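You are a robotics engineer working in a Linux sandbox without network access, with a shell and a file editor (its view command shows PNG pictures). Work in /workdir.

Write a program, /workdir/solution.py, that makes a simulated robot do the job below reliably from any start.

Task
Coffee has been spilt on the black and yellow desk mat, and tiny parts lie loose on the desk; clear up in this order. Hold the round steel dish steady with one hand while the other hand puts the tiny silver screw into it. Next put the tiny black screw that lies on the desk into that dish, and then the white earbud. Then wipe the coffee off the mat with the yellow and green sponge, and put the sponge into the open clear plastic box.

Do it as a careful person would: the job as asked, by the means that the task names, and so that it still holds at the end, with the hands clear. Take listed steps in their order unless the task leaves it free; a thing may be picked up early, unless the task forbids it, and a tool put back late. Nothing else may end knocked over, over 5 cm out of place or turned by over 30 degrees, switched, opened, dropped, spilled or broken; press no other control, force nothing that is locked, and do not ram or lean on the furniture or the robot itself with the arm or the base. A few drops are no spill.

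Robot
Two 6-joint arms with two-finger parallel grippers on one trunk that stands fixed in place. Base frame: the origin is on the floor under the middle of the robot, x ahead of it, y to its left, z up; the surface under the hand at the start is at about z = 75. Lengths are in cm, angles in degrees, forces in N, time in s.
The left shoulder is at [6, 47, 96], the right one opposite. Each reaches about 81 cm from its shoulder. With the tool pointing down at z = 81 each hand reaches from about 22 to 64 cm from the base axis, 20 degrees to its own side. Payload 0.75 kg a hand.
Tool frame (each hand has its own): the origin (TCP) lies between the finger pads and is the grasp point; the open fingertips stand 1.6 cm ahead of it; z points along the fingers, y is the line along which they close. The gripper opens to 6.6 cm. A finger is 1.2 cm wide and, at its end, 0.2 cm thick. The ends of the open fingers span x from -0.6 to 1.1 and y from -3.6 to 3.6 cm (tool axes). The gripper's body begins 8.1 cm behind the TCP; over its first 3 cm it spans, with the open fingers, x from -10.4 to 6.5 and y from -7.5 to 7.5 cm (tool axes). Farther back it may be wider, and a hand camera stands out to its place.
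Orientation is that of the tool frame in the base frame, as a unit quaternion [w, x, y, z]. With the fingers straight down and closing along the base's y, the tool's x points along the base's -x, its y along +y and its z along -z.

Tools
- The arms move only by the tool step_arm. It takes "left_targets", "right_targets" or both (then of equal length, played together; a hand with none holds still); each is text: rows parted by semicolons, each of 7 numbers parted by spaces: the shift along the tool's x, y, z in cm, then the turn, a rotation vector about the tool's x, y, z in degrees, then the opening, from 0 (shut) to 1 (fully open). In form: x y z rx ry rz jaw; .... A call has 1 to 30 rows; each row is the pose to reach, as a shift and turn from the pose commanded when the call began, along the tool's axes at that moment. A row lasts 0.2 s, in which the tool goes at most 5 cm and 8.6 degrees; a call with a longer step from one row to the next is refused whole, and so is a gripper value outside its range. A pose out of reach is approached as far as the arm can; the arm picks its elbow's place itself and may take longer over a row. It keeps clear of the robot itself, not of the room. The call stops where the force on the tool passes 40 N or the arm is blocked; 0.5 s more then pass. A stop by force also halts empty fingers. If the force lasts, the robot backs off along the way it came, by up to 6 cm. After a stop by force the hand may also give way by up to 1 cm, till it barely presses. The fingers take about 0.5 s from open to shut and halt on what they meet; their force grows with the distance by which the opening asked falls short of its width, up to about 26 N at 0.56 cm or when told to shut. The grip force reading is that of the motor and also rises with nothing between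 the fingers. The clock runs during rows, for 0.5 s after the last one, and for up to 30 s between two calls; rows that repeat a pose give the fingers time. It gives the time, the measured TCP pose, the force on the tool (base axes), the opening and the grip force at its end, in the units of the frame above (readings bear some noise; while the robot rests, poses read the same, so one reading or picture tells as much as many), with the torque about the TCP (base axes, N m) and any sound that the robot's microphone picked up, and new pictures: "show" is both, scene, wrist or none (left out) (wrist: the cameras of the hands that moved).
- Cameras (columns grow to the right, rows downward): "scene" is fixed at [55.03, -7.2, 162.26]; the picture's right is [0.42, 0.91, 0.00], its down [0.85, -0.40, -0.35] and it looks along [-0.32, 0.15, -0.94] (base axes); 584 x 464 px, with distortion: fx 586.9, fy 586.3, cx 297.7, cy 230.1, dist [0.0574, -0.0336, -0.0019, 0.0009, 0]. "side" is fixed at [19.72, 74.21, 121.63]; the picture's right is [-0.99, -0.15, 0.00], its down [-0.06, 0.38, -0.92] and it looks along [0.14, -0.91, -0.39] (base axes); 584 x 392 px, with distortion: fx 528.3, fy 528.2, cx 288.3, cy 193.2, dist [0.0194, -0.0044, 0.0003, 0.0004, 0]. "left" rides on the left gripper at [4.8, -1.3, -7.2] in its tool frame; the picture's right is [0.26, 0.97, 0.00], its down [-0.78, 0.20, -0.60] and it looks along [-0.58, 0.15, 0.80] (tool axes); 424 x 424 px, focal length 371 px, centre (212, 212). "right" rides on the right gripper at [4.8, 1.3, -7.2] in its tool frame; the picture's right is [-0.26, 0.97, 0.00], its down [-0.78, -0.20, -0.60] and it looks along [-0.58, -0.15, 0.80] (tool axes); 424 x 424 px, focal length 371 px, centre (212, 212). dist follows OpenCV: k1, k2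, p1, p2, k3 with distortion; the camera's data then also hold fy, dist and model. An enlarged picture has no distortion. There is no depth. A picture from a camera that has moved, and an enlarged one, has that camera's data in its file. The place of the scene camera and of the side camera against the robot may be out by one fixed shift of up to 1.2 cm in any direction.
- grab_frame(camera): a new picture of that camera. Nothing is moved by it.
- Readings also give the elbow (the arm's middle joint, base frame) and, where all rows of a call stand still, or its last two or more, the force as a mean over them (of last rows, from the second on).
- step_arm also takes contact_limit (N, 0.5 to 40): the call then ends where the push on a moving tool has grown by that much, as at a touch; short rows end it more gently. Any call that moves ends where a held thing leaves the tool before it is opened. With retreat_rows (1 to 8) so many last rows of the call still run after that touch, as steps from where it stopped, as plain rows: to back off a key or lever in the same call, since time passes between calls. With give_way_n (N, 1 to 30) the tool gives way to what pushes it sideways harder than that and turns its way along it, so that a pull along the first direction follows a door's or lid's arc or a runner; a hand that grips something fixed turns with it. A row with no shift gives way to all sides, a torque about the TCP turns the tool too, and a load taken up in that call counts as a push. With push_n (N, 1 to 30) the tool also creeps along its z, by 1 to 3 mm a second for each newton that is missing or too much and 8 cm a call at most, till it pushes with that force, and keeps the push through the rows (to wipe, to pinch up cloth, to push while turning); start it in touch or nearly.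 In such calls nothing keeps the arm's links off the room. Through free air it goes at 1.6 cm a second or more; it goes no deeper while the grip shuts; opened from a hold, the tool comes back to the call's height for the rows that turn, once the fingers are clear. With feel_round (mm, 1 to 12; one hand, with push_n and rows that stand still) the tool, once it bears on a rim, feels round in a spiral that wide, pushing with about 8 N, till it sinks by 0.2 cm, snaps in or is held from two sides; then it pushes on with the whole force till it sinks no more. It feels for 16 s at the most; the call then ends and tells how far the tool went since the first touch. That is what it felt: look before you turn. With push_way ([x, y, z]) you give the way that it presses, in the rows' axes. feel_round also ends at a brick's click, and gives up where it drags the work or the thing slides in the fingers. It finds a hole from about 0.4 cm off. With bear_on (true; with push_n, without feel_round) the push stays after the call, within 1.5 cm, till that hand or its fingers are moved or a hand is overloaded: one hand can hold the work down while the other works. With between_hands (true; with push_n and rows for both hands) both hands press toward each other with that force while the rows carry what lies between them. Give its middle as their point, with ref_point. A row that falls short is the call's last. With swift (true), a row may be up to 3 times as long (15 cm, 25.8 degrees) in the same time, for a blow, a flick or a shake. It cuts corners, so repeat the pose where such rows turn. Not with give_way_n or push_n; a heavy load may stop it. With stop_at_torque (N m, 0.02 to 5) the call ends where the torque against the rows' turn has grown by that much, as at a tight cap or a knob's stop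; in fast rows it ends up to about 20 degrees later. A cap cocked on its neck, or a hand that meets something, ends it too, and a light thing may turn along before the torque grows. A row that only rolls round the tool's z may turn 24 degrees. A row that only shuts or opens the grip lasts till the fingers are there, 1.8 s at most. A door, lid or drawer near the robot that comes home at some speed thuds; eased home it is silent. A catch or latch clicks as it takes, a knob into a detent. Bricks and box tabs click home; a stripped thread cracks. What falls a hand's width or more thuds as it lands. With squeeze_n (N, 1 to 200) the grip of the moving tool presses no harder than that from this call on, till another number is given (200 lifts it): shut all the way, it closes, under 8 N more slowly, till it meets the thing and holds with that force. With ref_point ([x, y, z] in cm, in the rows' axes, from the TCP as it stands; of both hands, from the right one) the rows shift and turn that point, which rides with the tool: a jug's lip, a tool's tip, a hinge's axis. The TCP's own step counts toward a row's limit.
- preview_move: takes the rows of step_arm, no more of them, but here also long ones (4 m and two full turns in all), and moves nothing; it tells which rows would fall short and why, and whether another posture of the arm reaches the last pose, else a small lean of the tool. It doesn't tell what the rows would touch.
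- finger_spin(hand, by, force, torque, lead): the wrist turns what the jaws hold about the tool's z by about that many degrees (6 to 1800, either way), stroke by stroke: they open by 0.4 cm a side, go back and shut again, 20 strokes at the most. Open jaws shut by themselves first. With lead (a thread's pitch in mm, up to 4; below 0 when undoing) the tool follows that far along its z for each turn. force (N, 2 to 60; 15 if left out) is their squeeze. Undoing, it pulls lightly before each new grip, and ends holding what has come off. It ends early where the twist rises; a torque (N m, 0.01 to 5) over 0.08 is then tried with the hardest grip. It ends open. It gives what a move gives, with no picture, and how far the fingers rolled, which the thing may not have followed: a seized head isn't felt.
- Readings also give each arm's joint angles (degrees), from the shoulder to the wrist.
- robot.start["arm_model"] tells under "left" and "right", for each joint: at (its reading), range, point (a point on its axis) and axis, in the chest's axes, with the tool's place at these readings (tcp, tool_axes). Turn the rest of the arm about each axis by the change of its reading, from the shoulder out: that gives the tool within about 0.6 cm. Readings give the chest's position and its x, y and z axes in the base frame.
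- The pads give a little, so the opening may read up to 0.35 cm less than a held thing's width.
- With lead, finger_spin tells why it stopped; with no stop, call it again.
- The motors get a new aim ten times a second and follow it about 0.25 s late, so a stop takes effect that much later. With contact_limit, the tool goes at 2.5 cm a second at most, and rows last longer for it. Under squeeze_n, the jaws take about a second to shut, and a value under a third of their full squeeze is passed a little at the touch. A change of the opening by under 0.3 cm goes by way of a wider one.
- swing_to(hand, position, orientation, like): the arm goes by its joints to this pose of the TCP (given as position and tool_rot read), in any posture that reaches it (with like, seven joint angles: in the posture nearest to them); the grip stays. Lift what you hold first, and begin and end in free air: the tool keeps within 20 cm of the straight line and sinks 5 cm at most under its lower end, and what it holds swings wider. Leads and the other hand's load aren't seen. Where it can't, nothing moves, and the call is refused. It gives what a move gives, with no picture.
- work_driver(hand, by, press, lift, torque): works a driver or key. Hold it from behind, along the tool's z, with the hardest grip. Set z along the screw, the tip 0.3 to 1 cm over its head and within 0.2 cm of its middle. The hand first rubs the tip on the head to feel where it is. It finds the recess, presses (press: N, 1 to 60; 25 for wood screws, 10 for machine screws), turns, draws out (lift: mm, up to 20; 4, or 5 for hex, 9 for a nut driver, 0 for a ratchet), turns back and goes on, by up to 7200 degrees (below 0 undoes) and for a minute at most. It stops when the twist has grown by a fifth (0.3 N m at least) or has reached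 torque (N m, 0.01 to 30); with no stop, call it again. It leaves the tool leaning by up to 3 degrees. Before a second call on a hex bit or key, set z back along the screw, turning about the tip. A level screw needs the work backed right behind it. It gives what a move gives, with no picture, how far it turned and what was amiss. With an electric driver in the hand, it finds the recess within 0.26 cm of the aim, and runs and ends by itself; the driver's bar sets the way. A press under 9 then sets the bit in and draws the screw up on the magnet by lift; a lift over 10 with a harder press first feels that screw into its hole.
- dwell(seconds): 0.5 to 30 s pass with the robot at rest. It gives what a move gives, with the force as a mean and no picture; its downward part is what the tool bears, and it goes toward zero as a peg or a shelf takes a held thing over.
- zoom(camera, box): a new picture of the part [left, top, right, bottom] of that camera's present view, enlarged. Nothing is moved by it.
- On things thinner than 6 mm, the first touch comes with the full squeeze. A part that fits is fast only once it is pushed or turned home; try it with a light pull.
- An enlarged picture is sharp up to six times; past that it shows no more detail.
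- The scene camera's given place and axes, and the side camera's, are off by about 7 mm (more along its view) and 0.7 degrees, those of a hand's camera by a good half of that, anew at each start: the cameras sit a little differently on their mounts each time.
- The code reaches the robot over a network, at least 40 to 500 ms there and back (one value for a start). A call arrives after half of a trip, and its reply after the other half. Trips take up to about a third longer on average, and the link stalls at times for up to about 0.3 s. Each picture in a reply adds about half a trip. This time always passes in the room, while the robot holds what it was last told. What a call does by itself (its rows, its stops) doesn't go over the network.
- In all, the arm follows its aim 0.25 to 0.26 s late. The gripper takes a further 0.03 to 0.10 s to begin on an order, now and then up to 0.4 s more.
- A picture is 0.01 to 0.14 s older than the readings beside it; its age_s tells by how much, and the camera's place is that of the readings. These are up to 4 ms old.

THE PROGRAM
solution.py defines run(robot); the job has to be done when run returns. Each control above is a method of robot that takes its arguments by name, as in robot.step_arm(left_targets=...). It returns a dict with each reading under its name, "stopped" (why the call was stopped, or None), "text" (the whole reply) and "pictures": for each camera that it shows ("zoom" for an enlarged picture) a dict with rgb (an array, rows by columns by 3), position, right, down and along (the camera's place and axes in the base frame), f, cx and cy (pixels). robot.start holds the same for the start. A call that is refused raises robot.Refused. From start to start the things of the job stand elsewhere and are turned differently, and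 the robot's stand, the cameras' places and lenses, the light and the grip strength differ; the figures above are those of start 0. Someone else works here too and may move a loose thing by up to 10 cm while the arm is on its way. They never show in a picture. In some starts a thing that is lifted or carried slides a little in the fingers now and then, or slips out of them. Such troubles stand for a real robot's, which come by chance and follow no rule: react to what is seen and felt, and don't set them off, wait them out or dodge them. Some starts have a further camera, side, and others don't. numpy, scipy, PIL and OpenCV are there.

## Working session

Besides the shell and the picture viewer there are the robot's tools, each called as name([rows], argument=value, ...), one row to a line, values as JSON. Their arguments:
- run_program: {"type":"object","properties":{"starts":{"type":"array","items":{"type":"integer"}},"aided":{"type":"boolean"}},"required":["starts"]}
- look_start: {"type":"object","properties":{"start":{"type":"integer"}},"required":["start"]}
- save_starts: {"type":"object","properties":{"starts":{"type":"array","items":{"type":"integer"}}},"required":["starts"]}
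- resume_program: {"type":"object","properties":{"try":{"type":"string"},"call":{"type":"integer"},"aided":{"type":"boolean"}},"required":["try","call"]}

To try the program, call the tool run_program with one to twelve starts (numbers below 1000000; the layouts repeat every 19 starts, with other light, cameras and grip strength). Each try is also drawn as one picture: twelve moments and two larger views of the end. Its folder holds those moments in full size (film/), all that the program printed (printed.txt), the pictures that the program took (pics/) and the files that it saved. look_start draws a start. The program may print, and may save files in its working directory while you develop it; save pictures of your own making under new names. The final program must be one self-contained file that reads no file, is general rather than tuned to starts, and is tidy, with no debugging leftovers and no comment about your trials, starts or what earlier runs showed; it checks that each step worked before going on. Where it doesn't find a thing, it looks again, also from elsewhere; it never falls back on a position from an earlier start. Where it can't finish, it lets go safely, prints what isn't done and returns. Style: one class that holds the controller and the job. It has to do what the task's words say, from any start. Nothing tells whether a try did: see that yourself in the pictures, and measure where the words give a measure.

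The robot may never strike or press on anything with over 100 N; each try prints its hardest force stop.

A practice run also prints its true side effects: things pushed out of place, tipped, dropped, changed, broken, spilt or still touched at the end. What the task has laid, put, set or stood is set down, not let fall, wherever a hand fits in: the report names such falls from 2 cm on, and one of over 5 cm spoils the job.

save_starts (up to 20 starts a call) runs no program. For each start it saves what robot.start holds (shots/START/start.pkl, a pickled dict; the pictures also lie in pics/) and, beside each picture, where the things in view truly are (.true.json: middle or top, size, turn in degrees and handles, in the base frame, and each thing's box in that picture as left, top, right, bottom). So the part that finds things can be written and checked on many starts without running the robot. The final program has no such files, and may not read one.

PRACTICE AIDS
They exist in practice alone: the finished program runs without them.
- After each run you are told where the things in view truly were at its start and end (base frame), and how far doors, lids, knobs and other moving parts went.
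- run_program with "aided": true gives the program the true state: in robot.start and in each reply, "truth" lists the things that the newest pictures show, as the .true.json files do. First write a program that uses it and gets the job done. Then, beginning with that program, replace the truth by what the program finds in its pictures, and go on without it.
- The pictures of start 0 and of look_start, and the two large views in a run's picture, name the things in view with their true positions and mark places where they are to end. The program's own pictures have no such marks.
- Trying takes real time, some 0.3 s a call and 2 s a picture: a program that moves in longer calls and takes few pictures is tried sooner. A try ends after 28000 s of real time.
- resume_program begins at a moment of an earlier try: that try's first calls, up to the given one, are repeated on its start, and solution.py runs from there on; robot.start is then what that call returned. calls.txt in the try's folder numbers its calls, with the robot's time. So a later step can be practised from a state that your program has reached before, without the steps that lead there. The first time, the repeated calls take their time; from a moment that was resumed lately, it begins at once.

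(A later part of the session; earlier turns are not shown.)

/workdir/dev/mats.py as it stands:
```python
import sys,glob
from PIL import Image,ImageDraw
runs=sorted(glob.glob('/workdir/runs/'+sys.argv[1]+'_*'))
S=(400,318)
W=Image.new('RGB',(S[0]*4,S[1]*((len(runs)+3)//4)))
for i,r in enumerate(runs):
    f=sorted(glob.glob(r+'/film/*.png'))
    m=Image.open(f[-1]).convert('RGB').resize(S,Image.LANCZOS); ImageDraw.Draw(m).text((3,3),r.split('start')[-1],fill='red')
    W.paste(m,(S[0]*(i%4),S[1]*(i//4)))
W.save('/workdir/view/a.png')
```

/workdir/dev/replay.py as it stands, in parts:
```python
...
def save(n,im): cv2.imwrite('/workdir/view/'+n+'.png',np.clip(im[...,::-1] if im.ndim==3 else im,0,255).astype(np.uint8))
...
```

View /workdir/view/a.png

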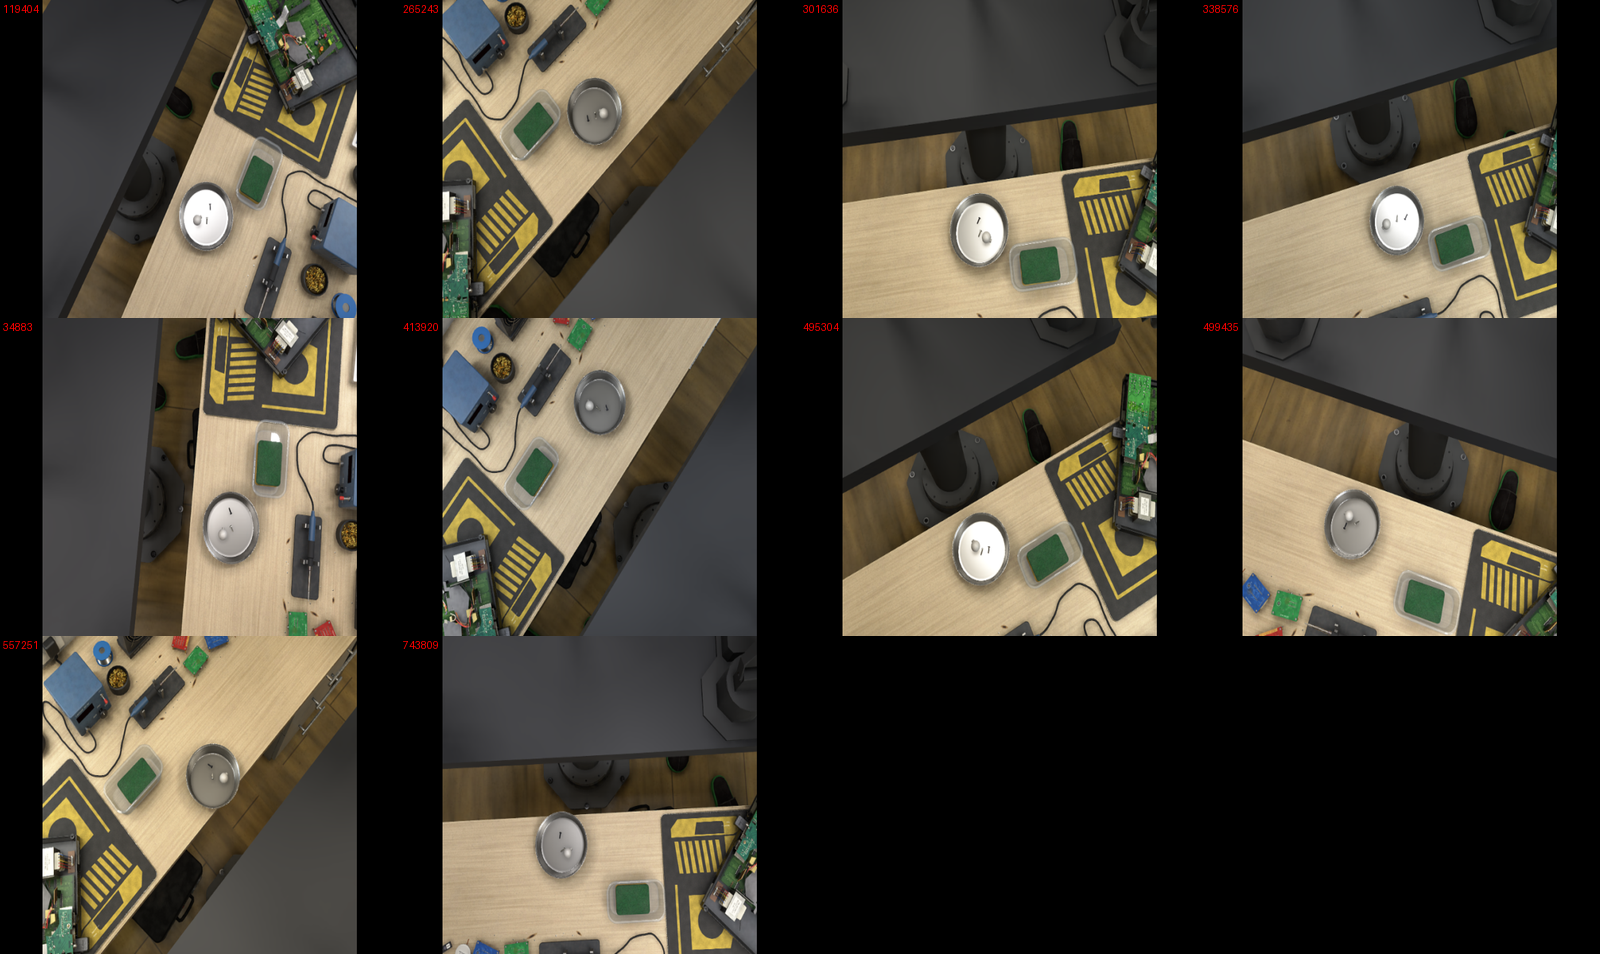

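run_program(starts=[410698,325137,93904,689042,581737,525063,74927,662420,574334,596595,51822,668975])

```text
start 410698: the program ran to its end; ended at 465 s after 167 calls; force stops 0; side effects: none; picture: runs/045_start410698/film.png
truly, at the start (base frame, cm): steel parts dish middle [41.0, -4.0, 77.1], turned -90.0 degrees; case screw middle [39.7, 8.5, 75.3], turned 59.0 degrees; parts dish top [41.0, -4.0, 76.4], turned -90.0 degrees; case screw middle [32.3, 6.0, 75.3], turned -5.0 degrees; earbud middle [34.9, -26.7, 76.1], turned 64.0 degrees; sponge middle [38.9, 15.2, 76.6]; screw tub top [50.0, 11.0, 75.4], turned -90.0 degrees; video adapter cover middle [34.3, 42.9, 77.6], turned -37.0 degrees; opened home computer middle [45.3, 51.0, 78.9], turned -37.0 degrees; parts box middle [50.0, 11.0, 78.0], turned -90.0 degrees; soldering iron middle [62.2, -7.8, 78.8], turned -90.0 degrees; circuit board middle [60.6, -23.2, 76.0], turned -86.0 degrees; iron stand middle [62.2, -8.3, 77.3], turned -90.0 degrees; right key middle [73.7, 32.5, 77.6], slid to -0.0 (shut 0.0, open 0.4); down key middle [73.8, 34.4, 77.6], slid to -0.0 (shut 0.0, open 0.4); left key middle [73.9, 36.3, 77.6], slid to -0.0 (shut 0.0, open 0.4)
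truly, at the end (base frame, cm): steel parts dish middle [41.6, -3.5, 77.1], turned -97.0 degrees; case screw middle [41.0, -3.7, 76.7], turned 86.0 degrees; parts dish top [41.6, -3.5, 76.4], turned -97.0 degrees; case screw middle [40.6, -2.3, 76.7], turned -35.0 degrees; earbud middle [39.8, -5.6, 77.5], turned 64.0 degrees; sponge middle [50.0, 10.3, 77.0]; screw tub top [50.0, 11.0, 75.4], turned -90.0 degrees; video adapter cover middle [34.3, 42.9, 77.6], turned -37.0 degrees; opened home computer middle [45.3, 51.0, 78.9], turned -37.0 degrees; desk mat middle [49.9, 65.0, 75.1], turned -90.0 degrees; memory chip middle [57.9, -48.9, 75.3], turned -102.0 degrees; memory chip middle [58.4, -43.8, 75.3], turned -66.0 degrees; solder wick middle [59.4, -38.6, 75.4], turned -115.0 degrees; memory chip middle [62.2, -46.2, 75.3], turned -128.0 degrees; circuit board middle [60.6, -32.2, 76.0], turned -114.0 degrees
truly, parts that move: right key slides from 0 (shut) to 4 (open) mm: -0 at the start, -0 to -0 on the way, -0 at the end; down key slides from 0 (shut) to 4 (open) mm: -0 at the start, -0 to -0 on the way, -0 at the end; left key slides from 0 (shut) to 4 (open) mm: -0 at the start, -0 to -0 on the way, -0 at the end; soldering station switch turns from 0 (shut) to 44 (open) degrees: -0 at the start, -0 to -0 on the way, -0 at the end; temperature dial turns from 0 (shut) to 270 (open) degrees: 0 at the start, 0 to 0 on the way, 0 at the end
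The desk is cleared.

start 325137: the program ran to its end; ended at 367 s after 166 calls; force stops 0; side effects: none; picture: runs/045_start325137/film.png
truly, at the start (base frame, cm): steel parts dish middle [41.0, -4.0, 77.1], turned -90.0 degrees; case screw middle [38.5, 6.8, 75.3], turned 74.0 degrees; parts dish top [41.0, -4.0, 76.4], turned -90.0 degrees; case screw middle [42.1, 5.8, 75.3], turned -83.0 degrees; earbud middle [51.5, -14.3, 76.1], turned 85.0 degrees; sponge middle [34.0, 15.2, 76.6]; screw tub top [49.5, 12.2, 75.4], turned 0.0 degrees; parts box middle [49.5, 12.2, 78.0], turned 0.0 degrees; video adapter cover middle [34.3, 42.9, 77.6], turned -37.0 degrees; opened home computer middle [45.3, 51.0, 78.9], turned -37.0 degrees
truly, at the end (base frame, cm): steel parts dish middle [40.7, -4.2, 77.1], turned -88.0 degrees; case screw middle [40.6, -3.6, 76.7], turned 152.0 degrees; parts dish top [40.7, -4.2, 76.4], turned -88.0 degrees; case screw middle [39.3, -2.7, 76.7], turned -73.0 degrees; earbud middle [38.8, -6.3, 77.5], turned 85.0 degrees; sponge middle [50.1, 12.2, 77.0]; screw tub top [49.6, 12.3, 75.4], turned -1.0 degrees; video adapter cover middle [34.3, 42.9, 77.6], turned -37.0 degrees; opened home computer middle [45.3, 51.0, 78.9], turned -37.0 degrees; desk mat middle [49.9, 65.0, 75.1], turned -90.0 degrees; memory chip middle [57.9, -48.9, 75.3], turned -102.0 degrees; memory chip middle [58.4, -43.8, 75.3], turned -66.0 degrees; solder wick middle [59.4, -38.6, 75.4], turned -115.0 degrees; memory chip middle [62.2, -46.2, 75.3], turned -128.0 degrees; circuit board middle [60.6, -32.2, 76.0], turned -114.0 degrees
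truly, parts that move: soldering station switch turns from 0 (shut) to 44 (open) degrees: -0 at the start, -0 to -0 on the way, -0 at the end; right key slides from 0 (shut) to 4 (open) mm: -0 at the start, -0 to -0 on the way, -0 at the end; temperature dial turns from 0 (shut) to 270 (open) degrees: 0 at the start, 0 to 0 on the way, 0 at the end; down key slides from 0 (shut) to 4 (open) mm: -0 at the start, -0 to -0 on the way, -0 at the end; left key slides from 0 (shut) to 4 (open) mm: -0 at the start, -0 to -0 on the way, -0 at the end; fume fan switch turns from 0 (shut) to 44 (open) degrees: -0 at the start, -0 to -0 on the way, -0 at the end; fan rotor turns from 0 (shut) to 360 (open) degrees: 0 at the start, 0 to 0 on the way, 0 at the end
The desk is cleared.

start 93904: the program ran to its end; ended at 420 s after 166 calls; force stops 0; side effects: none; picture: runs/045_start93904/film.png
truly, at the start (base frame, cm): steel parts dish middle [39.4, -7.8, 77.1], turned 160.0 degrees; case screw middle [38.7, 6.8, 75.3], turned 47.0 degrees; parts dish top [39.4, -7.8, 76.4], turned 160.0 degrees; case screw middle [32.3, 7.8, 75.3], turned -134.0 degrees; earbud middle [38.2, -20.1, 76.1], turned -75.0 degrees; sponge middle [37.3, 14.7, 76.6]; screw tub top [50.0, 11.0, 75.4], turned -90.0 degrees; parts box middle [50.0, 11.0, 78.0], turned -90.0 degrees; video adapter cover middle [34.3, 42.9, 77.6], turned -37.0 degrees; soldering station switch middle [68.7, 4.6, 82.0], turned to -0.0 degrees (shut 0.0, open 44.0); soldering iron middle [62.2, -7.8, 78.8], turned -90.0 degrees; opened home computer middle [45.3, 51.0, 78.9], turned -37.0 degrees; temperature dial middle [68.8, 6.6, 78.1], turned to 0.0 degrees (shut 0.0, open 270.0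)
truly, at the end (base frame, cm): steel parts dish middle [40.0, -8.0, 77.1], turned 154.0 degrees; case screw middle [39.1, -7.0, 76.7], turned 142.0 degrees; parts dish top [40.0, -8.0, 76.4], turned 154.0 degrees; case screw middle [41.3, -10.3, 76.7], turned -132.0 degrees; earbud middle [38.0, -10.0, 77.5], turned -75.0 degrees; sponge middle [50.0, 10.1, 77.0]; screw tub top [50.0, 11.0, 75.4], turned -90.0 degrees; video adapter cover middle [34.3, 42.9, 77.6], turned -37.0 degrees; opened home computer middle [45.3, 51.0, 78.9], turned -37.0 degrees; desk mat middle [49.9, 65.0, 75.1], turned -90.0 degrees; memory chip middle [57.9, -48.9, 75.3], turned -102.0 degrees; memory chip middle [58.4, -43.8, 75.3], turned -66.0 degrees; solder wick middle [59.4, -38.6, 75.4], turned -115.0 degrees; memory chip middle [62.2, -46.2, 75.3], turned -128.0 degrees
truly, parts that move: soldering station switch turns from 0 (shut) to 44 (open) degrees: -0 at the start, -0 to -0 on the way, -0 at the end; temperature dial turns from 0 (shut) to 270 (open) degrees: 0 at the start, 0 to 0 on the way, 0 at the end; right key slides from 0 (shut) to 4 (open) mm: -0 at the start, -0 to -0 on the way, -0 at the end; down key slides from 0 (shut) to 4 (open) mm: -0 at the start, -0 to -0 on the way, -0 at the end; left key slides from 0 (shut) to 4 (open) mm: -0 at the start, -0 to -0 on the way, -0 at the end; end key slides from 0 (shut) to 4 (open) mm: -0 at the start, -0 to -0 on the way, -0 at the end; fan rotor turns from 0 (shut) to 360 (open) degrees: 0 at the start, 0 to 0 on the way, 0 at the end; second ctrl key slides from 0 (shut) to 4 (open) mm: -0 at the start, -0 to -0 on the way, -0 at the end
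The desk is cleared.

start 689042: the program ran to its end; ended at 512 s after 237 calls; force stops 0; side effects: none; picture: runs/045_start689042/film.png
truly, at the start (base frame, cm): steel parts dish middle [43.9, -9.6, 77.1], turned -146.0 degrees; case screw middle [38.4, 7.6, 75.3], turned -45.0 degrees; parts dish top [43.9, -9.6, 76.4], turned -146.0 degrees; case screw middle [34.7, 5.3, 75.3], turned 81.0 degrees; earbud middle [34.9, -25.6, 76.1], turned -151.0 degrees; sponge middle [35.1, 14.2, 76.6]; screw tub top [50.0, 11.0, 75.4], turned -90.0 degrees; parts box middle [50.0, 11.0, 78.0], turned -90.0 degrees; video adapter cover middle [34.3, 42.9, 77.6], turned -37.0 degrees; soldering iron middle [62.2, -7.8, 78.8], turned -90.0 degrees; opened home computer middle [45.3, 51.0, 78.9], turned -37.0 degrees; iron stand middle [62.2, -8.2, 77.3], turned -90.0 degrees; circuit board middle [60.6, -23.2, 76.0], turned -86.0 degrees; soldering station switch middle [68.7, 4.6, 82.0], turned to -0.0 degrees (shut 0.0, open 44.0); temperature dial middle [68.8, 6.6, 78.1], turned to 0.0 degrees (shut 0.0, open 270.0); iron cord middle [69.7, 15.1, 75.5]
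truly, at the end (base frame, cm): steel parts dish middle [44.0, -9.6, 77.1], turned -148.0 degrees; case screw middle [44.5, -9.7, 76.7], turned -14.0 degrees; parts dish top [44.0, -9.6, 76.4], turned -148.0 degrees; case screw middle [46.0, -11.1, 76.7], turned 46.0 degrees; earbud middle [41.6, -11.8, 77.5], turned -125.0 degrees; sponge middle [50.0, 10.3, 77.0]; screw tub top [50.0, 11.0, 75.4], turned -90.0 degrees; video adapter cover middle [34.3, 42.9, 77.6], turned -37.0 degrees; opened home computer middle [45.3, 51.0, 78.9], turned -37.0 degrees; desk mat middle [49.9, 65.0, 75.1], turned -90.0 degrees; memory chip middle [57.9, -48.9, 75.3], turned -102.0 degrees; memory chip middle [58.4, -43.8, 75.3], turned -66.0 degrees; solder wick middle [59.5, -38.5, 75.4], turned -115.0 degrees; memory chip middle [62.2, -46.2, 75.3], turned -128.0 degrees
truly, parts that move: soldering station switch turns from 0 (shut) to 44 (open) degrees: -0 at the start, -0 to -0 on the way, -0 at the end; temperature dial turns from 0 (shut) to 270 (open) degrees: 0 at the start, 0 to 0 on the way, 0 at the end; right key slides from 0 (shut) to 4 (open) mm: -0 at the start, -0 to -0 on the way, -0 at the end; down key slides from 0 (shut) to 4 (open) mm: -0 at the start, -0 to -0 on the way, -0 at the end; left key slides from 0 (shut) to 4 (open) mm: -0 at the start, -0 to -0 on the way, -0 at the end; fume fan switch turns from 0 (shut) to 44 (open) degrees: -0 at the start, -0 to -0 on the way, -0 at the end; fan rotor turns from 0 (shut) to 360 (open) degrees: 0 at the start, 0 to 0 on the way, 0 at the end; second ctrl key slides from 0 (shut) to 4 (open) mm: -0 at the start, -0 to -0 on the way, -0 at the end
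Setback: the fingers missed the earbud
The desk is cleared.

start 581737: the program ran to its end; ended at 640 s after 228 calls; force stops 0; side effects: none; picture: runs/045_start581737/film.png
truly, at the start (base frame, cm): steel parts dish middle [40.8, -10.4, 77.1], turned 0.0 degrees; case screw middle [31.2, -5.4, 75.3], turned -18.0 degrees; parts dish top [40.8, -10.4, 76.4], turned 0.0 degrees; case screw middle [40.0, 7.1, 75.3], turned 171.0 degrees; earbud middle [47.0, -25.3, 76.1], turned -74.0 degrees; sponge middle [36.0, 13.6, 76.6]; screw tub top [50.0, 11.0, 75.4], turned -90.0 degrees; parts box middle [50.0, 11.0, 78.0], turned -90.0 degrees; video adapter cover middle [34.3, 42.9, 77.6], turned -37.0 degrees; soldering iron middle [62.2, -7.8, 78.8], turned -90.0 degrees; circuit board middle [60.6, -23.2, 76.0], turned -86.0 degrees; soldering station switch middle [68.7, 4.6, 82.0], turned to -0.0 degrees (shut 0.0, open 44.0); iron stand middle [62.2, -8.3, 77.3], turned -90.0 degrees; temperature dial middle [68.8, 6.6, 78.1], turned to 0.0 degrees (shut 0.0, open 270.0); circuit board middle [60.6, -32.2, 76.0], turned -114.0 degrees; opened home computer middle [45.3, 51.0, 78.9], turned -37.0 degrees
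truly, at the end (base frame, cm): steel parts dish middle [41.5, -3.7, 77.1], turned 0.0 degrees; case screw middle [42.1, -3.6, 76.7], turned 50.0 degrees; parts dish top [41.5, -3.7, 76.4], turned 0.0 degrees; case screw middle [39.1, -1.3, 76.7], turned 142.0 degrees; earbud middle [39.5, -5.8, 77.5], turned -69.0 degrees; sponge middle [50.0, 10.7, 77.0]; screw tub top [50.0, 11.0, 75.4], turned -90.0 degrees; video adapter cover middle [34.3, 42.9, 77.6], turned -37.0 degrees; opened home computer middle [45.3, 51.0, 78.9], turned -37.0 degrees; desk mat middle [49.9, 65.0, 75.1], turned -90.0 degrees; memory chip middle [57.9, -48.9, 75.3], turned -102.0 degrees; memory chip middle [58.4, -43.8, 75.3], turned -66.0 degrees; solder wick middle [59.4, -38.6, 75.4], turned -115.0 degrees; memory chip middle [62.2, -46.2, 75.3], turned -128.0 degrees
truly, parts that move: soldering station switch turns from 0 (shut) to 44 (open) degrees: -0 at the start, -0 to -0 on the way, -0 at the end; temperature dial turns from 0 (shut) to 270 (open) degrees: 0 at the start, 0 to 0 on the way, 0 at the end; right key slides from 0 (shut) to 4 (open) mm: -0 at the start, -0 to -0 on the way, -0 at the end; down key slides from 0 (shut) to 4 (open) mm: -0 at the start, -0 to -0 on the way, -0 at the end; left key slides from 0 (shut) to 4 (open) mm: -0 at the start, -0 to -0 on the way, -0 at the end; second ctrl key slides from 0 (shut) to 4 (open) mm: -0 at the start, -0 to -0 on the way, -0 at the end
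Setback: the dish has been moved
The desk is cleared.

start 525063: the program ran to its end; ended at 379 s after 166 calls; force stops 0; side effects: none; picture: runs/045_start525063/film.png
truly, at the start (base frame, cm): steel parts dish middle [46.0, -9.0, 77.1], turned -90.0 degrees; case screw middle [36.3, -9.9, 75.3], turned 143.0 degrees; parts dish top [46.0, -9.0, 76.4], turned -90.0 degrees; case screw middle [43.8, 1.9, 75.3], turned 76.0 degrees; earbud middle [49.2, -35.2, 76.1], turned -88.0 degrees; sponge middle [43.2, 8.1, 76.6]; screw tub top [55.0, 6.0, 75.4], turned -90.0 degrees; parts box middle [55.0, 6.0, 78.0], turned -90.0 degrees; opened home computer middle [50.3, 46.0, 78.9], turned -37.0 degrees; soldering iron middle [67.2, -12.8, 78.8], turned -90.0 degrees
truly, at the end (base frame, cm): steel parts dish middle [46.5, -8.8, 77.1], turned -95.0 degrees; case screw middle [45.5, -8.4, 76.7], turned 147.0 degrees; parts dish top [46.5, -8.8, 76.4], turned -95.0 degrees; case screw middle [48.3, -10.4, 76.7], turned 50.0 degrees; earbud middle [43.9, -10.9, 77.5], turned -88.0 degrees; sponge middle [54.7, 5.6, 77.0]; screw tub top [54.7, 5.9, 75.4], turned -91.0 degrees; opened home computer middle [50.3, 46.0, 78.9], turned -37.0 degrees; desk mat middle [54.9, 60.0, 75.1], turned -90.0 degrees; memory chip middle [62.9, -53.9, 75.3], turned -102.0 degrees; memory chip middle [63.4, -48.8, 75.3], turned -66.0 degrees
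truly, parts that move: right key slides from 0 (shut) to 4 (open) mm: -0 at the start, -0 to -0 on the way, -0 at the end; down key slides from 0 (shut) to 4 (open) mm: -0 at the start, -0 to -0 on the way, -0 at the end; left key slides from 0 (shut) to 4 (open) mm: -0 at the start, -0 to -0 on the way, -0 at the end; second ctrl key slides from 0 (shut) to 4 (open) mm: -0 at the start, -0 to -0 on the way, -0 at the end; end key slides from 0 (shut) to 4 (open) mm: -0 at the start, -0 to -0 on the way, -0 at the end; soldering station switch turns from 0 (shut) to 44 (open) degrees: -0 at the start, -0 to -0 on the way, -0 at the end; temperature dial turns from 0 (shut) to 270 (open) degrees: 0 at the start, 0 to 0 on the way, 0 at the end
The desk is cleared.

start 74927: the program ran to its end; ended at 384 s after 167 calls; force stops 0; side effects: none; picture: runs/045_start74927/film.png
truly, at the start (base frame, cm): steel parts dish middle [41.0, -4.0, 77.1], turned -90.0 degrees; case screw middle [35.2, 6.9, 75.3], turned -30.0 degrees; parts dish top [41.0, -4.0, 76.4], turned -90.0 degrees; case screw middle [42.9, 8.7, 75.3], turned 175.0 degrees; earbud middle [43.2, -19.1, 76.1], turned -99.0 degrees; sponge middle [36.2, 13.1, 76.6]; screw tub top [50.0, 11.0, 75.4], turned -90.0 degrees; parts box middle [50.0, 11.0, 78.0], turned -90.0 degrees; soldering iron middle [62.2, -7.8, 78.8], turned -90.0 degrees; video adapter cover middle [34.3, 42.9, 77.6], turned -37.0 degrees; iron stand middle [62.2, -8.2, 77.3], turned -90.0 degrees; circuit board middle [60.6, -23.2, 76.0], turned -86.0 degrees; soldering station switch middle [68.7, 4.6, 82.0], turned to -0.0 degrees (shut 0.0, open 44.0); circuit board middle [60.6, -32.2, 76.0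], turned -114.0 degrees; opened home computer middle [45.3, 51.0, 78.9], turned -37.0 degrees
truly, at the end (base frame, cm): steel parts dish middle [41.4, -3.9, 77.1], turned -94.0 degrees; case screw middle [41.6, -3.7, 76.7], turned 9.0 degrees; parts dish top [41.4, -3.9, 76.4], turned -94.0 degrees; case screw middle [38.4, -1.5, 76.6], turned 134.0 degrees; earbud middle [39.0, -5.9, 77.5], turned -98.0 degrees; sponge middle [50.0, 10.1, 77.0]; screw tub top [50.0, 11.0, 75.4], turned -90.0 degrees; video adapter cover middle [34.3, 42.9, 77.6], turned -37.0 degrees; opened home computer middle [45.3, 51.0, 78.9], turned -37.0 degrees; desk mat middle [49.9, 65.0, 75.1], turned -90.0 degrees; memory chip middle [57.9, -48.9, 75.3], turned -102.0 degrees; memory chip middle [58.4, -43.8, 75.3], turned -66.0 degrees; solder wick middle [59.5, -38.5, 75.4], turned -115.0 degrees; memory chip middle [62.2, -46.2, 75.3], turned -128.0 degrees; circuit board middle [60.6, -32.2, 76.0], turned -114.0 degrees
truly, parts that move: soldering station switch turns from 0 (shut) to 44 (open) degrees: -0 at the start, -0 to -0 on the way, -0 at the end; right key slides from 0 (shut) to 4 (open) mm: -0 at the start, -0 to -0 on the way, -0 at the end; temperature dial turns from 0 (shut) to 270 (open) degrees: 0 at the start, 0 to 0 on the way, 0 at the end; down key slides from 0 (shut) to 4 (open) mm: -0 at the start, -0 to -0 on the way, -0 at the end; left key slides from 0 (shut) to 4 (open) mm: -0 at the start, -0 to -0 on the way, -0 at the end; second ctrl key slides from 0 (shut) to 4 (open) mm: -0 at the start, -0 to -0 on the way, -0 at the end; end key slides from 0 (shut) to 4 (open) mm: -0 at the start, -0 to -0 on the way, -0 at the end
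The desk is cleared.

start 662420: the program ran to its end; ended at 392 s after 168 calls; force stops 0; side effects: none; picture: runs/045_start662420/film.png
truly, at the start (base frame, cm): steel parts dish middle [41.0, -4.0, 77.1], turned -90.0 degrees; case screw middle [31.3, -4.7, 75.3], turned -169.0 degrees; parts dish top [41.0, -4.0, 76.4], turned -90.0 degrees; case screw middle [32.7, 6.2, 75.3], turned -137.0 degrees; earbud middle [53.4, -20.7, 76.1], turned -121.0 degrees; sponge middle [38.1, 13.4, 76.6]; screw tub top [50.0, 11.0, 75.4], turned -90.0 degrees; parts box middle [50.0, 11.0, 78.0], turned -90.0 degrees; soldering iron middle [62.2, -7.8, 78.8], turned -90.0 degrees; video adapter cover middle [34.3, 42.9, 77.6], turned -37.0 degrees
truly, at the end (base frame, cm): steel parts dish middle [41.2, -3.8, 77.1], turned -93.0 degrees; case screw middle [40.7, -4.6, 76.7], turned -115.0 degrees; parts dish top [41.2, -3.8, 76.4], turned -93.0 degrees; case screw middle [42.0, -6.5, 76.7], turned -143.0 degrees; earbud middle [38.9, -5.8, 77.5], turned -122.0 degrees; sponge middle [50.0, 10.2, 77.0]; screw tub top [50.0, 11.0, 75.4], turned -90.0 degrees; video adapter cover middle [34.3, 42.9, 77.6], turned -37.0 degrees; opened home computer middle [45.3, 51.0, 78.9], turned -37.0 degrees; desk mat middle [49.9, 65.0, 75.1], turned -90.0 degrees; memory chip middle [57.9, -48.9, 75.3], turned -102.0 degrees; memory chip middle [58.4, -43.8, 75.3], turned -66.0 degrees; solder wick middle [59.4, -38.6, 75.4], turned -115.0 degrees; memory chip middle [62.2, -46.2, 75.3], turned -128.0 degrees
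truly, parts that move: soldering station switch turns from 0 (shut) to 44 (open) degrees: -0 at the start, -0 to -0 on the way, -0 at the end; right key slides from 0 (shut) to 4 (open) mm: -0 at the start, -0 to -0 on the way, -0 at the end; temperature dial turns from 0 (shut) to 270 (open) degrees: 0 at the start, 0 to 0 on the way, 0 at the end; down key slides from 0 (shut) to 4 (open) mm: -0 at the start, -0 to -0 on the way, -0 at the end; left key slides from 0 (shut) to 4 (open) mm: -0 at the start, -0 to -0 on the way, -0 at the end; fan rotor turns from 0 (shut) to 360 (open) degrees: 0 at the start, 0 to 0 on the way, 0 at the end; second ctrl key slides from 0 (shut) to 4 (open) mm: -0 at the start, -0 to -0 on the way, -0 at the end
The desk is cleared.

start 574334: the program ran to its end; ended at 537 s after 233 calls; force stops 0; side effects: none; picture: runs/045_start574334/film.png
truly, at the start (base frame, cm): steel parts dish middle [41.0, -4.0, 77.1], turned -90.0 degrees; case screw middle [31.7, 4.6, 75.3], turned -114.0 degrees; parts dish top [41.0, -4.0, 76.4], turned -90.0 degrees; case screw middle [38.4, 5.6, 75.3], turned -122.0 degrees; earbud middle [37.6, -14.8, 76.1], turned 36.0 degrees; sponge middle [39.2, 13.9, 76.6]; screw tub top [50.0, 11.0, 75.4], turned -90.0 degrees; parts box middle [50.0, 11.0, 78.0], turned -90.0 degrees; video adapter cover middle [34.3, 42.9, 77.6], turned -37.0 degrees; soldering iron middle [62.2, -7.8, 78.8], turned -90.0 degrees
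truly, at the end (base frame, cm): steel parts dish middle [47.7, -9.7, 77.1], turned -97.0 degrees; case screw middle [48.0, -10.3, 76.7], turned -56.0 degrees; parts dish top [47.7, -9.7, 76.4], turned -97.0 degrees; case screw middle [49.4, -12.9, 76.7], turned -112.0 degrees; earbud middle [45.9, -11.8, 77.5], turned 37.0 degrees; sponge middle [50.1, 10.3, 77.0]; screw tub top [50.2, 10.9, 75.4], turned -89.0 degrees; video adapter cover middle [34.3, 42.9, 77.6], turned -37.0 degrees; opened home computer middle [45.3, 51.0, 78.9], turned -37.0 degrees; desk mat middle [49.9, 65.0, 75.1], turned -90.0 degrees; memory chip middle [57.9, -48.9, 75.3], turned -102.0 degrees; memory chip middle [58.4, -43.8, 75.3], turned -66.0 degrees; solder wick middle [59.4, -38.6, 75.4], turned -115.0 degrees; memory chip middle [62.2, -46.2, 75.3], turned -128.0 degrees; circuit board middle [60.6, -32.2, 76.0], turned -114.0 degrees
truly, parts that move: soldering station switch turns from 0 (shut) to 44 (open) degrees: -0 at the start, -0 to -0 on the way, -0 at the end; right key slides from 0 (shut) to 4 (open) mm: -0 at the start, -0 to -0 on the way, -0 at the end; down key slides from 0 (shut) to 4 (open) mm: -0 at the start, -0 to -0 on the way, -0 at the end; temperature dial turns from 0 (shut) to 270 (open) degrees: 0 at the start, 0 to 0 on the way, 0 at the end; left key slides from 0 (shut) to 4 (open) mm: -0 at the start, -0 to -0 on the way, -0 at the end; fan rotor turns from 0 (shut) to 360 (open) degrees: 0 at the start, 0 to 0 on the way, 0 at the end; second ctrl key slides from 0 (shut) to 4 (open) mm: -0 at the start, -0 to -0 on the way, -0 at the end; end key slides from 0 (shut) to 4 (open) mm: -0 at the start, -0 to -0 on the way, -0 at the end
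Setback: the dish has been moved
The desk is cleared.

start 596595: the program ran to its end; ended at 403 s after 166 calls; force stops 0; side effects: none; picture: runs/045_start596595/film.png
truly, at the start (base frame, cm): steel parts dish middle [40.8, -10.4, 77.1], turned 0.0 degrees; case screw middle [31.2, -5.4, 75.3], turned -18.0 degrees; parts dish top [40.8, -10.4, 76.4], turned 0.0 degrees; case screw middle [40.0, 7.1, 75.3], turned 171.0 degrees; earbud middle [47.0, -25.3, 76.1], turned -74.0 degrees; sponge middle [36.0, 13.6, 76.6]; screw tub top [50.0, 11.0, 75.4], turned -90.0 degrees; parts box middle [50.0, 11.0, 78.0], turned -90.0 degrees; video adapter cover middle [34.3, 42.9, 77.6], turned -37.0 degrees
truly, at the end (base frame, cm): steel parts dish middle [40.7, -10.8, 77.1], turned 3.0 degrees; case screw middle [41.4, -10.6, 76.7], turned -19.0 degrees; parts dish top [40.7, -10.8, 76.4], turned 3.0 degrees; case screw middle [38.2, -7.9, 76.7], turned 138.0 degrees; earbud middle [38.6, -12.5, 77.5], turned -73.0 degrees; sponge middle [49.9, 10.5, 77.0]; screw tub top [50.0, 11.0, 75.4], turned -90.0 degrees; video adapter cover middle [34.3, 42.9, 77.6], turned -37.0 degrees; opened home computer middle [45.3, 51.0, 78.9], turned -37.0 degrees; desk mat middle [49.9, 65.0, 75.1], turned -90.0 degrees; memory chip middle [57.9, -48.9, 75.3], turned -102.0 degrees; memory chip middle [58.4, -43.8, 75.3], turned -66.0 degrees; solder wick middle [59.4, -38.6, 75.4], turned -115.0 degrees; memory chip middle [62.2, -46.2, 75.3], turned -128.0 degrees
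truly, parts that move: soldering station switch turns from 0 (shut) to 44 (open) degrees: -0 at the start, -0 to -0 on the way, -0 at the end; right key slides from 0 (shut) to 4 (open) mm: -0 at the start, -0 to -0 on the way, -0 at the end; down key slides from 0 (shut) to 4 (open) mm: -0 at the start, -0 to -0 on the way, -0 at the end; temperature dial turns from 0 (shut) to 270 (open) degrees: 0 at the start, 0 to 0 on the way, 0 at the end; left key slides from 0 (shut) to 4 (open) mm: -0 at the start, -0 to -0 on the way, -0 at the end; fume fan switch turns from 0 (shut) to 44 (open) degrees: -0 at the start, -0 to -0 on the way, -0 at the end; second ctrl key slides from 0 (shut) to 4 (open) mm: -0 at the start, -0 to -0 on the way, -0 at the end
The desk is cleared.

start 51822: the program ran to its end; ended at 377 s after 166 calls; force stops 0; side effects: none; picture: runs/045_start51822/film.png
truly, at the start (base frame, cm): steel parts dish middle [41.0, -4.0, 77.1], turned -90.0 degrees; case screw middle [38.5, 6.8, 75.3], turned 74.0 degrees; parts dish top [41.0, -4.0, 76.4], turned -90.0 degrees; case screw middle [42.1, 5.8, 75.3], turned -83.0 degrees; earbud middle [51.5, -14.3, 76.1], turned 85.0 degrees; sponge middle [34.0, 15.2, 76.6]; screw tub top [49.5, 12.2, 75.4], turned 0.0 degrees; parts box middle [49.5, 12.2, 78.0], turned 0.0 degrees; video adapter cover middle [34.3, 42.9, 77.6], turned -37.0 degrees; opened home computer middle [45.3, 51.0, 78.9], turned -37.0 degrees; soldering iron middle [62.2, -7.8, 78.8], turned -90.0 degrees; circuit board middle [60.6, -23.2, 76.0], turned -86.0 degrees; iron stand middle [62.2, -8.3, 77.3], turned -90.0 degrees; circuit board middle [60.6, -32.2, 76.0], turned -114.0 degrees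; soldering station switch middle [68.7, 4.6, 82.0], turned to -0.0 degrees (shut 0.0, open 44.0)
truly, at the end (base frame, cm): steel parts dish middle [40.6, -4.2, 77.1], turned -88.0 degrees; case screw middle [40.5, -3.3, 76.7], turned 151.0 degrees; parts dish top [40.6, -4.2, 76.4], turned -88.0 degrees; case screw middle [39.5, -2.7, 76.7], turned -72.0 degrees; earbud middle [39.1, -5.8, 77.5], turned 85.0 degrees; sponge middle [49.8, 12.2, 77.0]; screw tub top [49.5, 12.2, 75.4], turned 0.0 degrees; video adapter cover middle [34.3, 42.9, 77.6], turned -37.0 degrees; opened home computer middle [45.3, 51.0, 78.9], turned -37.0 degrees; desk mat middle [49.9, 65.0, 75.1], turned -90.0 degrees; memory chip middle [57.9, -48.9, 75.3], turned -102.0 degrees; memory chip middle [58.4, -43.8, 75.3], turned -66.0 degrees; solder wick middle [59.4, -38.6, 75.4], turned -115.0 degrees; memory chip middle [62.2, -46.2, 75.3], turned -128.0 degrees; circuit board middle [60.6, -32.2, 76.0], turned -114.0 degrees
truly, parts that move: soldering station switch turns from 0 (shut) to 44 (open) degrees: -0 at the start, -0 to -0 on the way, -0 at the end; right key slides from 0 (shut) to 4 (open) mm: -0 at the start, -0 to -0 on the way, -0 at the end; temperature dial turns from 0 (shut) to 270 (open) degrees: 0 at the start, 0 to 0 on the way, 0 at the end; down key slides from 0 (shut) to 4 (open) mm: -0 at the start, -0 to -0 on the way, -0 at the end; left key slides from 0 (shut) to 4 (open) mm: -0 at the start, -0 to -0 on the way, -0 at the end; fume fan switch turns from 0 (shut) to 44 (open) degrees: -0 at the start, -0 to -0 on the way, -0 at the end; fan rotor turns from 0 (shut) to 360 (open) degrees: 0 at the start, 0 to 0 on the way, 0 at the end
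The desk is cleared.

start 668975: the program ran to its end; ended at 434 s after 168 calls; force stops 0; side effects: none; picture: runs/045_start668975/film.png
truly, at the start (base frame, cm): steel parts dish middle [41.0, -4.0, 77.1], turned -90.0 degrees; case screw middle [31.3, -4.7, 75.3], turned -169.0 degrees; parts dish top [41.0, -4.0, 76.4], turned -90.0 degrees; case screw middle [32.7, 6.2, 75.3], turned -137.0 degrees; earbud middle [53.4, -20.7, 76.1], turned -121.0 degrees; sponge middle [38.1, 13.4, 76.6]; screw tub top [50.0, 11.0, 75.4], turned -90.0 degrees; parts box middle [50.0, 11.0, 78.0], turned -90.0 degrees; soldering iron middle [62.2, -7.8, 78.8], turned -90.0 degrees; circuit board middle [60.6, -23.2, 76.0], turned -86.0 degrees; iron stand middle [62.2, -8.3, 77.3], turned -90.0 degrees; video adapter cover middle [34.3, 42.9, 77.6], turned -37.0 degrees; circuit board middle [60.6, -32.2, 76.0], turned -114.0 degrees; soldering station switch middle [68.7, 4.6, 82.0], turned to -0.0 degrees (shut 0.0, open 44.0); circuit board middle [68.4, -24.6, 76.0], turned -59.0 degrees; opened home computer middle [45.3, 51.0, 78.9], turned -37.0 degrees
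truly, at the end (base frame, cm): steel parts dish middle [41.6, -3.6, 77.1], turned -96.0 degrees; case screw middle [41.0, -4.6, 76.7], turned -107.0 degrees; parts dish top [41.6, -3.6, 76.4], turned -96.0 degrees; case screw middle [42.8, -6.2, 76.7], turned -137.0 degrees; earbud middle [39.7, -5.3, 77.5], turned -121.0 degrees; sponge middle [50.0, 10.5, 77.0]; screw tub top [50.0, 11.0, 75.4], turned -90.0 degrees; video adapter cover middle [34.3, 42.9, 77.6], turned -37.0 degrees; opened home computer middle [45.3, 51.0, 78.9], turned -37.0 degrees; desk mat middle [49.9, 65.0, 75.1], turned -90.0 degrees; memory chip middle [57.9, -48.9, 75.3], turned -102.0 degrees; memory chip middle [58.4, -43.8, 75.3], turned -66.0 degrees; solder wick middle [59.4, -38.6, 75.4], turned -115.0 degrees; memory chip middle [62.2, -46.2, 75.3], turned -128.0 degrees
truly, parts that move: soldering station switch turns from 0 (shut) to 44 (open) degrees: -0 at the start, -0 to -0 on the way, -0 at the end; right key slides from 0 (shut) to 4 (open) mm: -0 at the start, -0 to -0 on the way, -0 at the end; temperature dial turns from 0 (shut) to 270 (open) degrees: 0 at the start, 0 to 0 on the way, 0 at the end; down key slides from 0 (shut) to 4 (open) mm: -0 at the start, -0 to -0 on the way, -0 at the end; left key slides from 0 (shut) to 4 (open) mm: -0 at the start, -0 to -0 on the way, -0 at the end; fan rotor turns from 0 (shut) to 360 (open) degrees: 0 at the start, 0 to 0 on the way, 0 at the end; second ctrl key slides from 0 (shut) to 4 (open) mm: -0 at the start, -0 to -0 on the way, -0 at the end; end key slides from 0 (shut) to 4 (open) mm: -0 at the start, -0 to -0 on the way, -0 at the end
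The desk is cleared.
```

```bash
cd /workdir/dev; python3 mats.py 045; cmp ../solution.py ../cache/final_044.py && echo same; ls ../runs/044_start499435/pics | wc -l; ls ../runs/044_start499435/pics | sed -n 1,400p | tr '\n' ' ' | sed 's/[0-9a-z_]*\.json //g'
```

```text
same
168
000_left.png 000_right.png 000_scene.png 000_side.png 006_left.png 010_left.png 014_left.png 018_left.png 022_left.png 026_left.png 030_left.png 034_left.png 039_right.png 043_right.png 047_right.png 051_right.png 055_right.png 059_right.png 063_right.png 067_right.png 070_zoom.png 071_zoom.png 072_zoom.png 073_zoom.png 074_zoom.png 075_zoom.png 076_zoom.png 078_zoom.png 082_zoom.png 083_right.png 091_left.png 109_zoom.png 110_zoom.png 111_zoom.png 113_zoom.png 118_zoom.png 119_right.png 120_left.png 134_left.png 138_left.png 141_left.png 144_left.png 148_left.png 151_left.png 154_left.png 158_left.png 162_right.png 166_right.png 169_right.png 172_right.png 176_right.png 179_right.png 182_right.png 186_right.png 188_zoom.png 189_zoom.png 190_zoom.png 191_zoom.png 192_zoom.png 193_zoom.png 194_zoom.png 195_zoom.png 200_zoom.png 201_left.png 202_right.png 209_zoom.png 210_left.png 218_zoom.png 219_zoom.png 220_zoom.png 221_zoom.png 225_zoom.png 226_left.png 227_right.png 234_zoom.png 235_left.png 243_zoom.png 244_zoom.png 248_left.png 266_zoom.png 267_right.png 268_zoom.png 269_right.png 278_left.png 
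```

View /workdir/view/a.png

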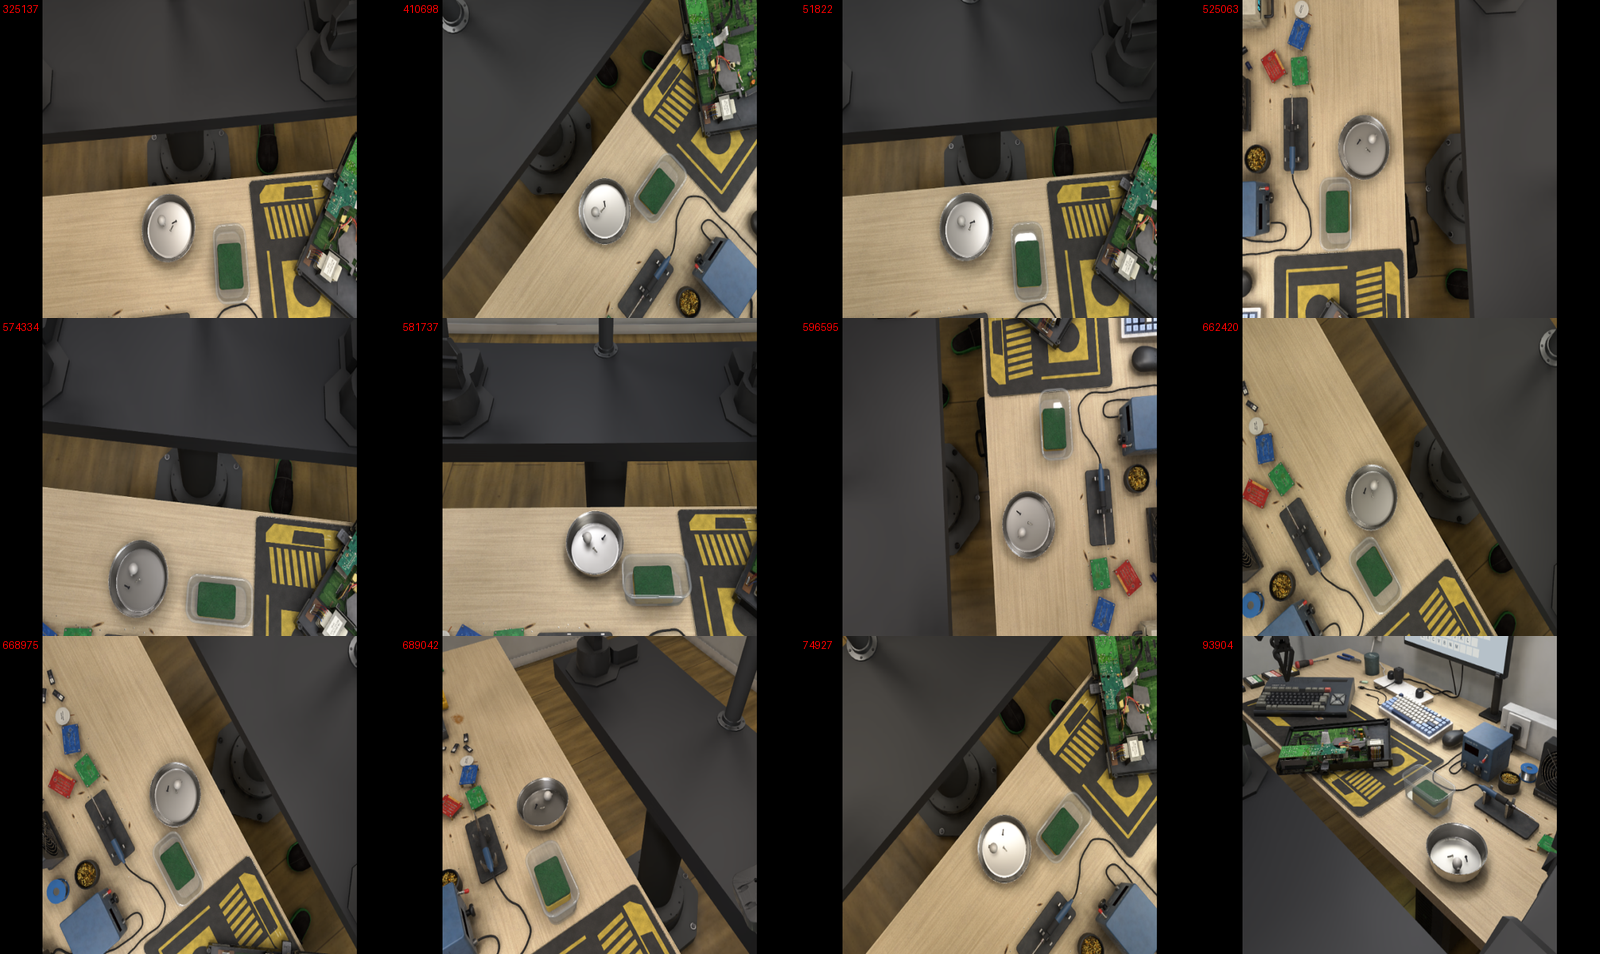

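```bash
cd /workdir; python3 - <<'E'
import glob
from PIL import Image,ImageDraw
def sheet(rows,out,S=330):
    W=Image.new('RGB',(S*max(map(len,rows)),S*len(rows)))
    for i,r in enumerate(rows):
        for j,f in enumerate(r):
            m=Image.open(f).convert('RGB'); m.thumbnail((S,S),Image.LANCZOS)
            ImageDraw.Draw(m).text((3,3),f.split('start')[-1].replace('/pics/',' '),fill='red'); W.paste(m,(S*j,S*i))
    W.save(out)
rows=[]
for s in ('045_start662420','045_start668975','045_start689042'):
    f=sorted(glob.glob(f'runs/{s}/pics/*.png'))
    rows.append([f'runs/{s}/pics/000_scene.png']+f[-5:-1])
sheet(rows,'view/b.png')
for s in ('044_start743809','045_start689042'):
    print(s,[x.split('/')[-1][:-4] for x in sorted(glob.glob(f'runs/{s}/pics/*.png'))][25:75])
E
sed -n 84,108p runs/044_start499435/calls.txt
```

```text
044_start743809 ['073_zoom', '074_zoom', '076_zoom', '080_zoom', '081_right', '089_left', '107_zoom', '108_zoom', '110_zoom', '111_zoom', '116_zoom', '117_right', '118_left', '129_left', '132_left', '136_left', '139_left', '142_left', '146_left', '149_left', '152_left', '157_right', '160_right', '164_right', '167_right', '170_right', '174_right', '177_right', '180_right', '183_zoom', '184_zoom', '185_zoom', '186_zoom', '187_zoom', '188_zoom', '189_zoom', '190_zoom', '195_zoom', '196_right', '197_left', '204_zoom', '205_right', '214_zoom', '215_zoom', '216_zoom', '217_zoom', '221_zoom', '222_left', '223_right', '230_zoom']
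045_start689042 ['073_zoom', '074_zoom', '075_zoom', '077_zoom', '081_zoom', '082_right', '090_left', '108_zoom', '109_zoom', '111_zoom', '112_zoom', '117_zoom', '118_left', '119_right', '126_zoom', '127_left', '136_zoom', '137_zoom', '138_zoom', '139_zoom', '144_zoom', '145_left', '146_right', '156_left', '160_left', '163_left', '166_left', '170_left', '173_left', '176_left', '180_left', '184_right', '187_right', '191_right', '194_right', '197_right', '201_right', '204_right', '207_right', '209_zoom', '210_zoom', '211_zoom', '212_zoom', '213_zoom', '214_zoom', '215_zoom', '216_zoom', '218_zoom', '222_zoom', '223_left']
84 199.4 s step_arm
85 199.6 s zoom
86 199.8 s zoom
87 200.1 s zoom
88 200.3 s zoom
89 205.2 s step_arm
90 210.9 s step_arm
91 213.2 s step_arm
92 213.3 s zoom
93 213.5 s grab_frame
94 213.8 s grab_frame
95 216.5 s step_arm
96 218.4 s step_arm
97 225.3 s step_arm
98 227.8 s step_arm
99 230.5 s step_arm
100 232.4 s step_arm
101 236.2 s step_arm
102 239.9 s step_arm
103 244.1 s step_arm
104 247.2 s step_arm
105 248.3 s dwell
106 248.5 s grab_frame
107 253.8 s step_arm
108 255.0 s dwell
```

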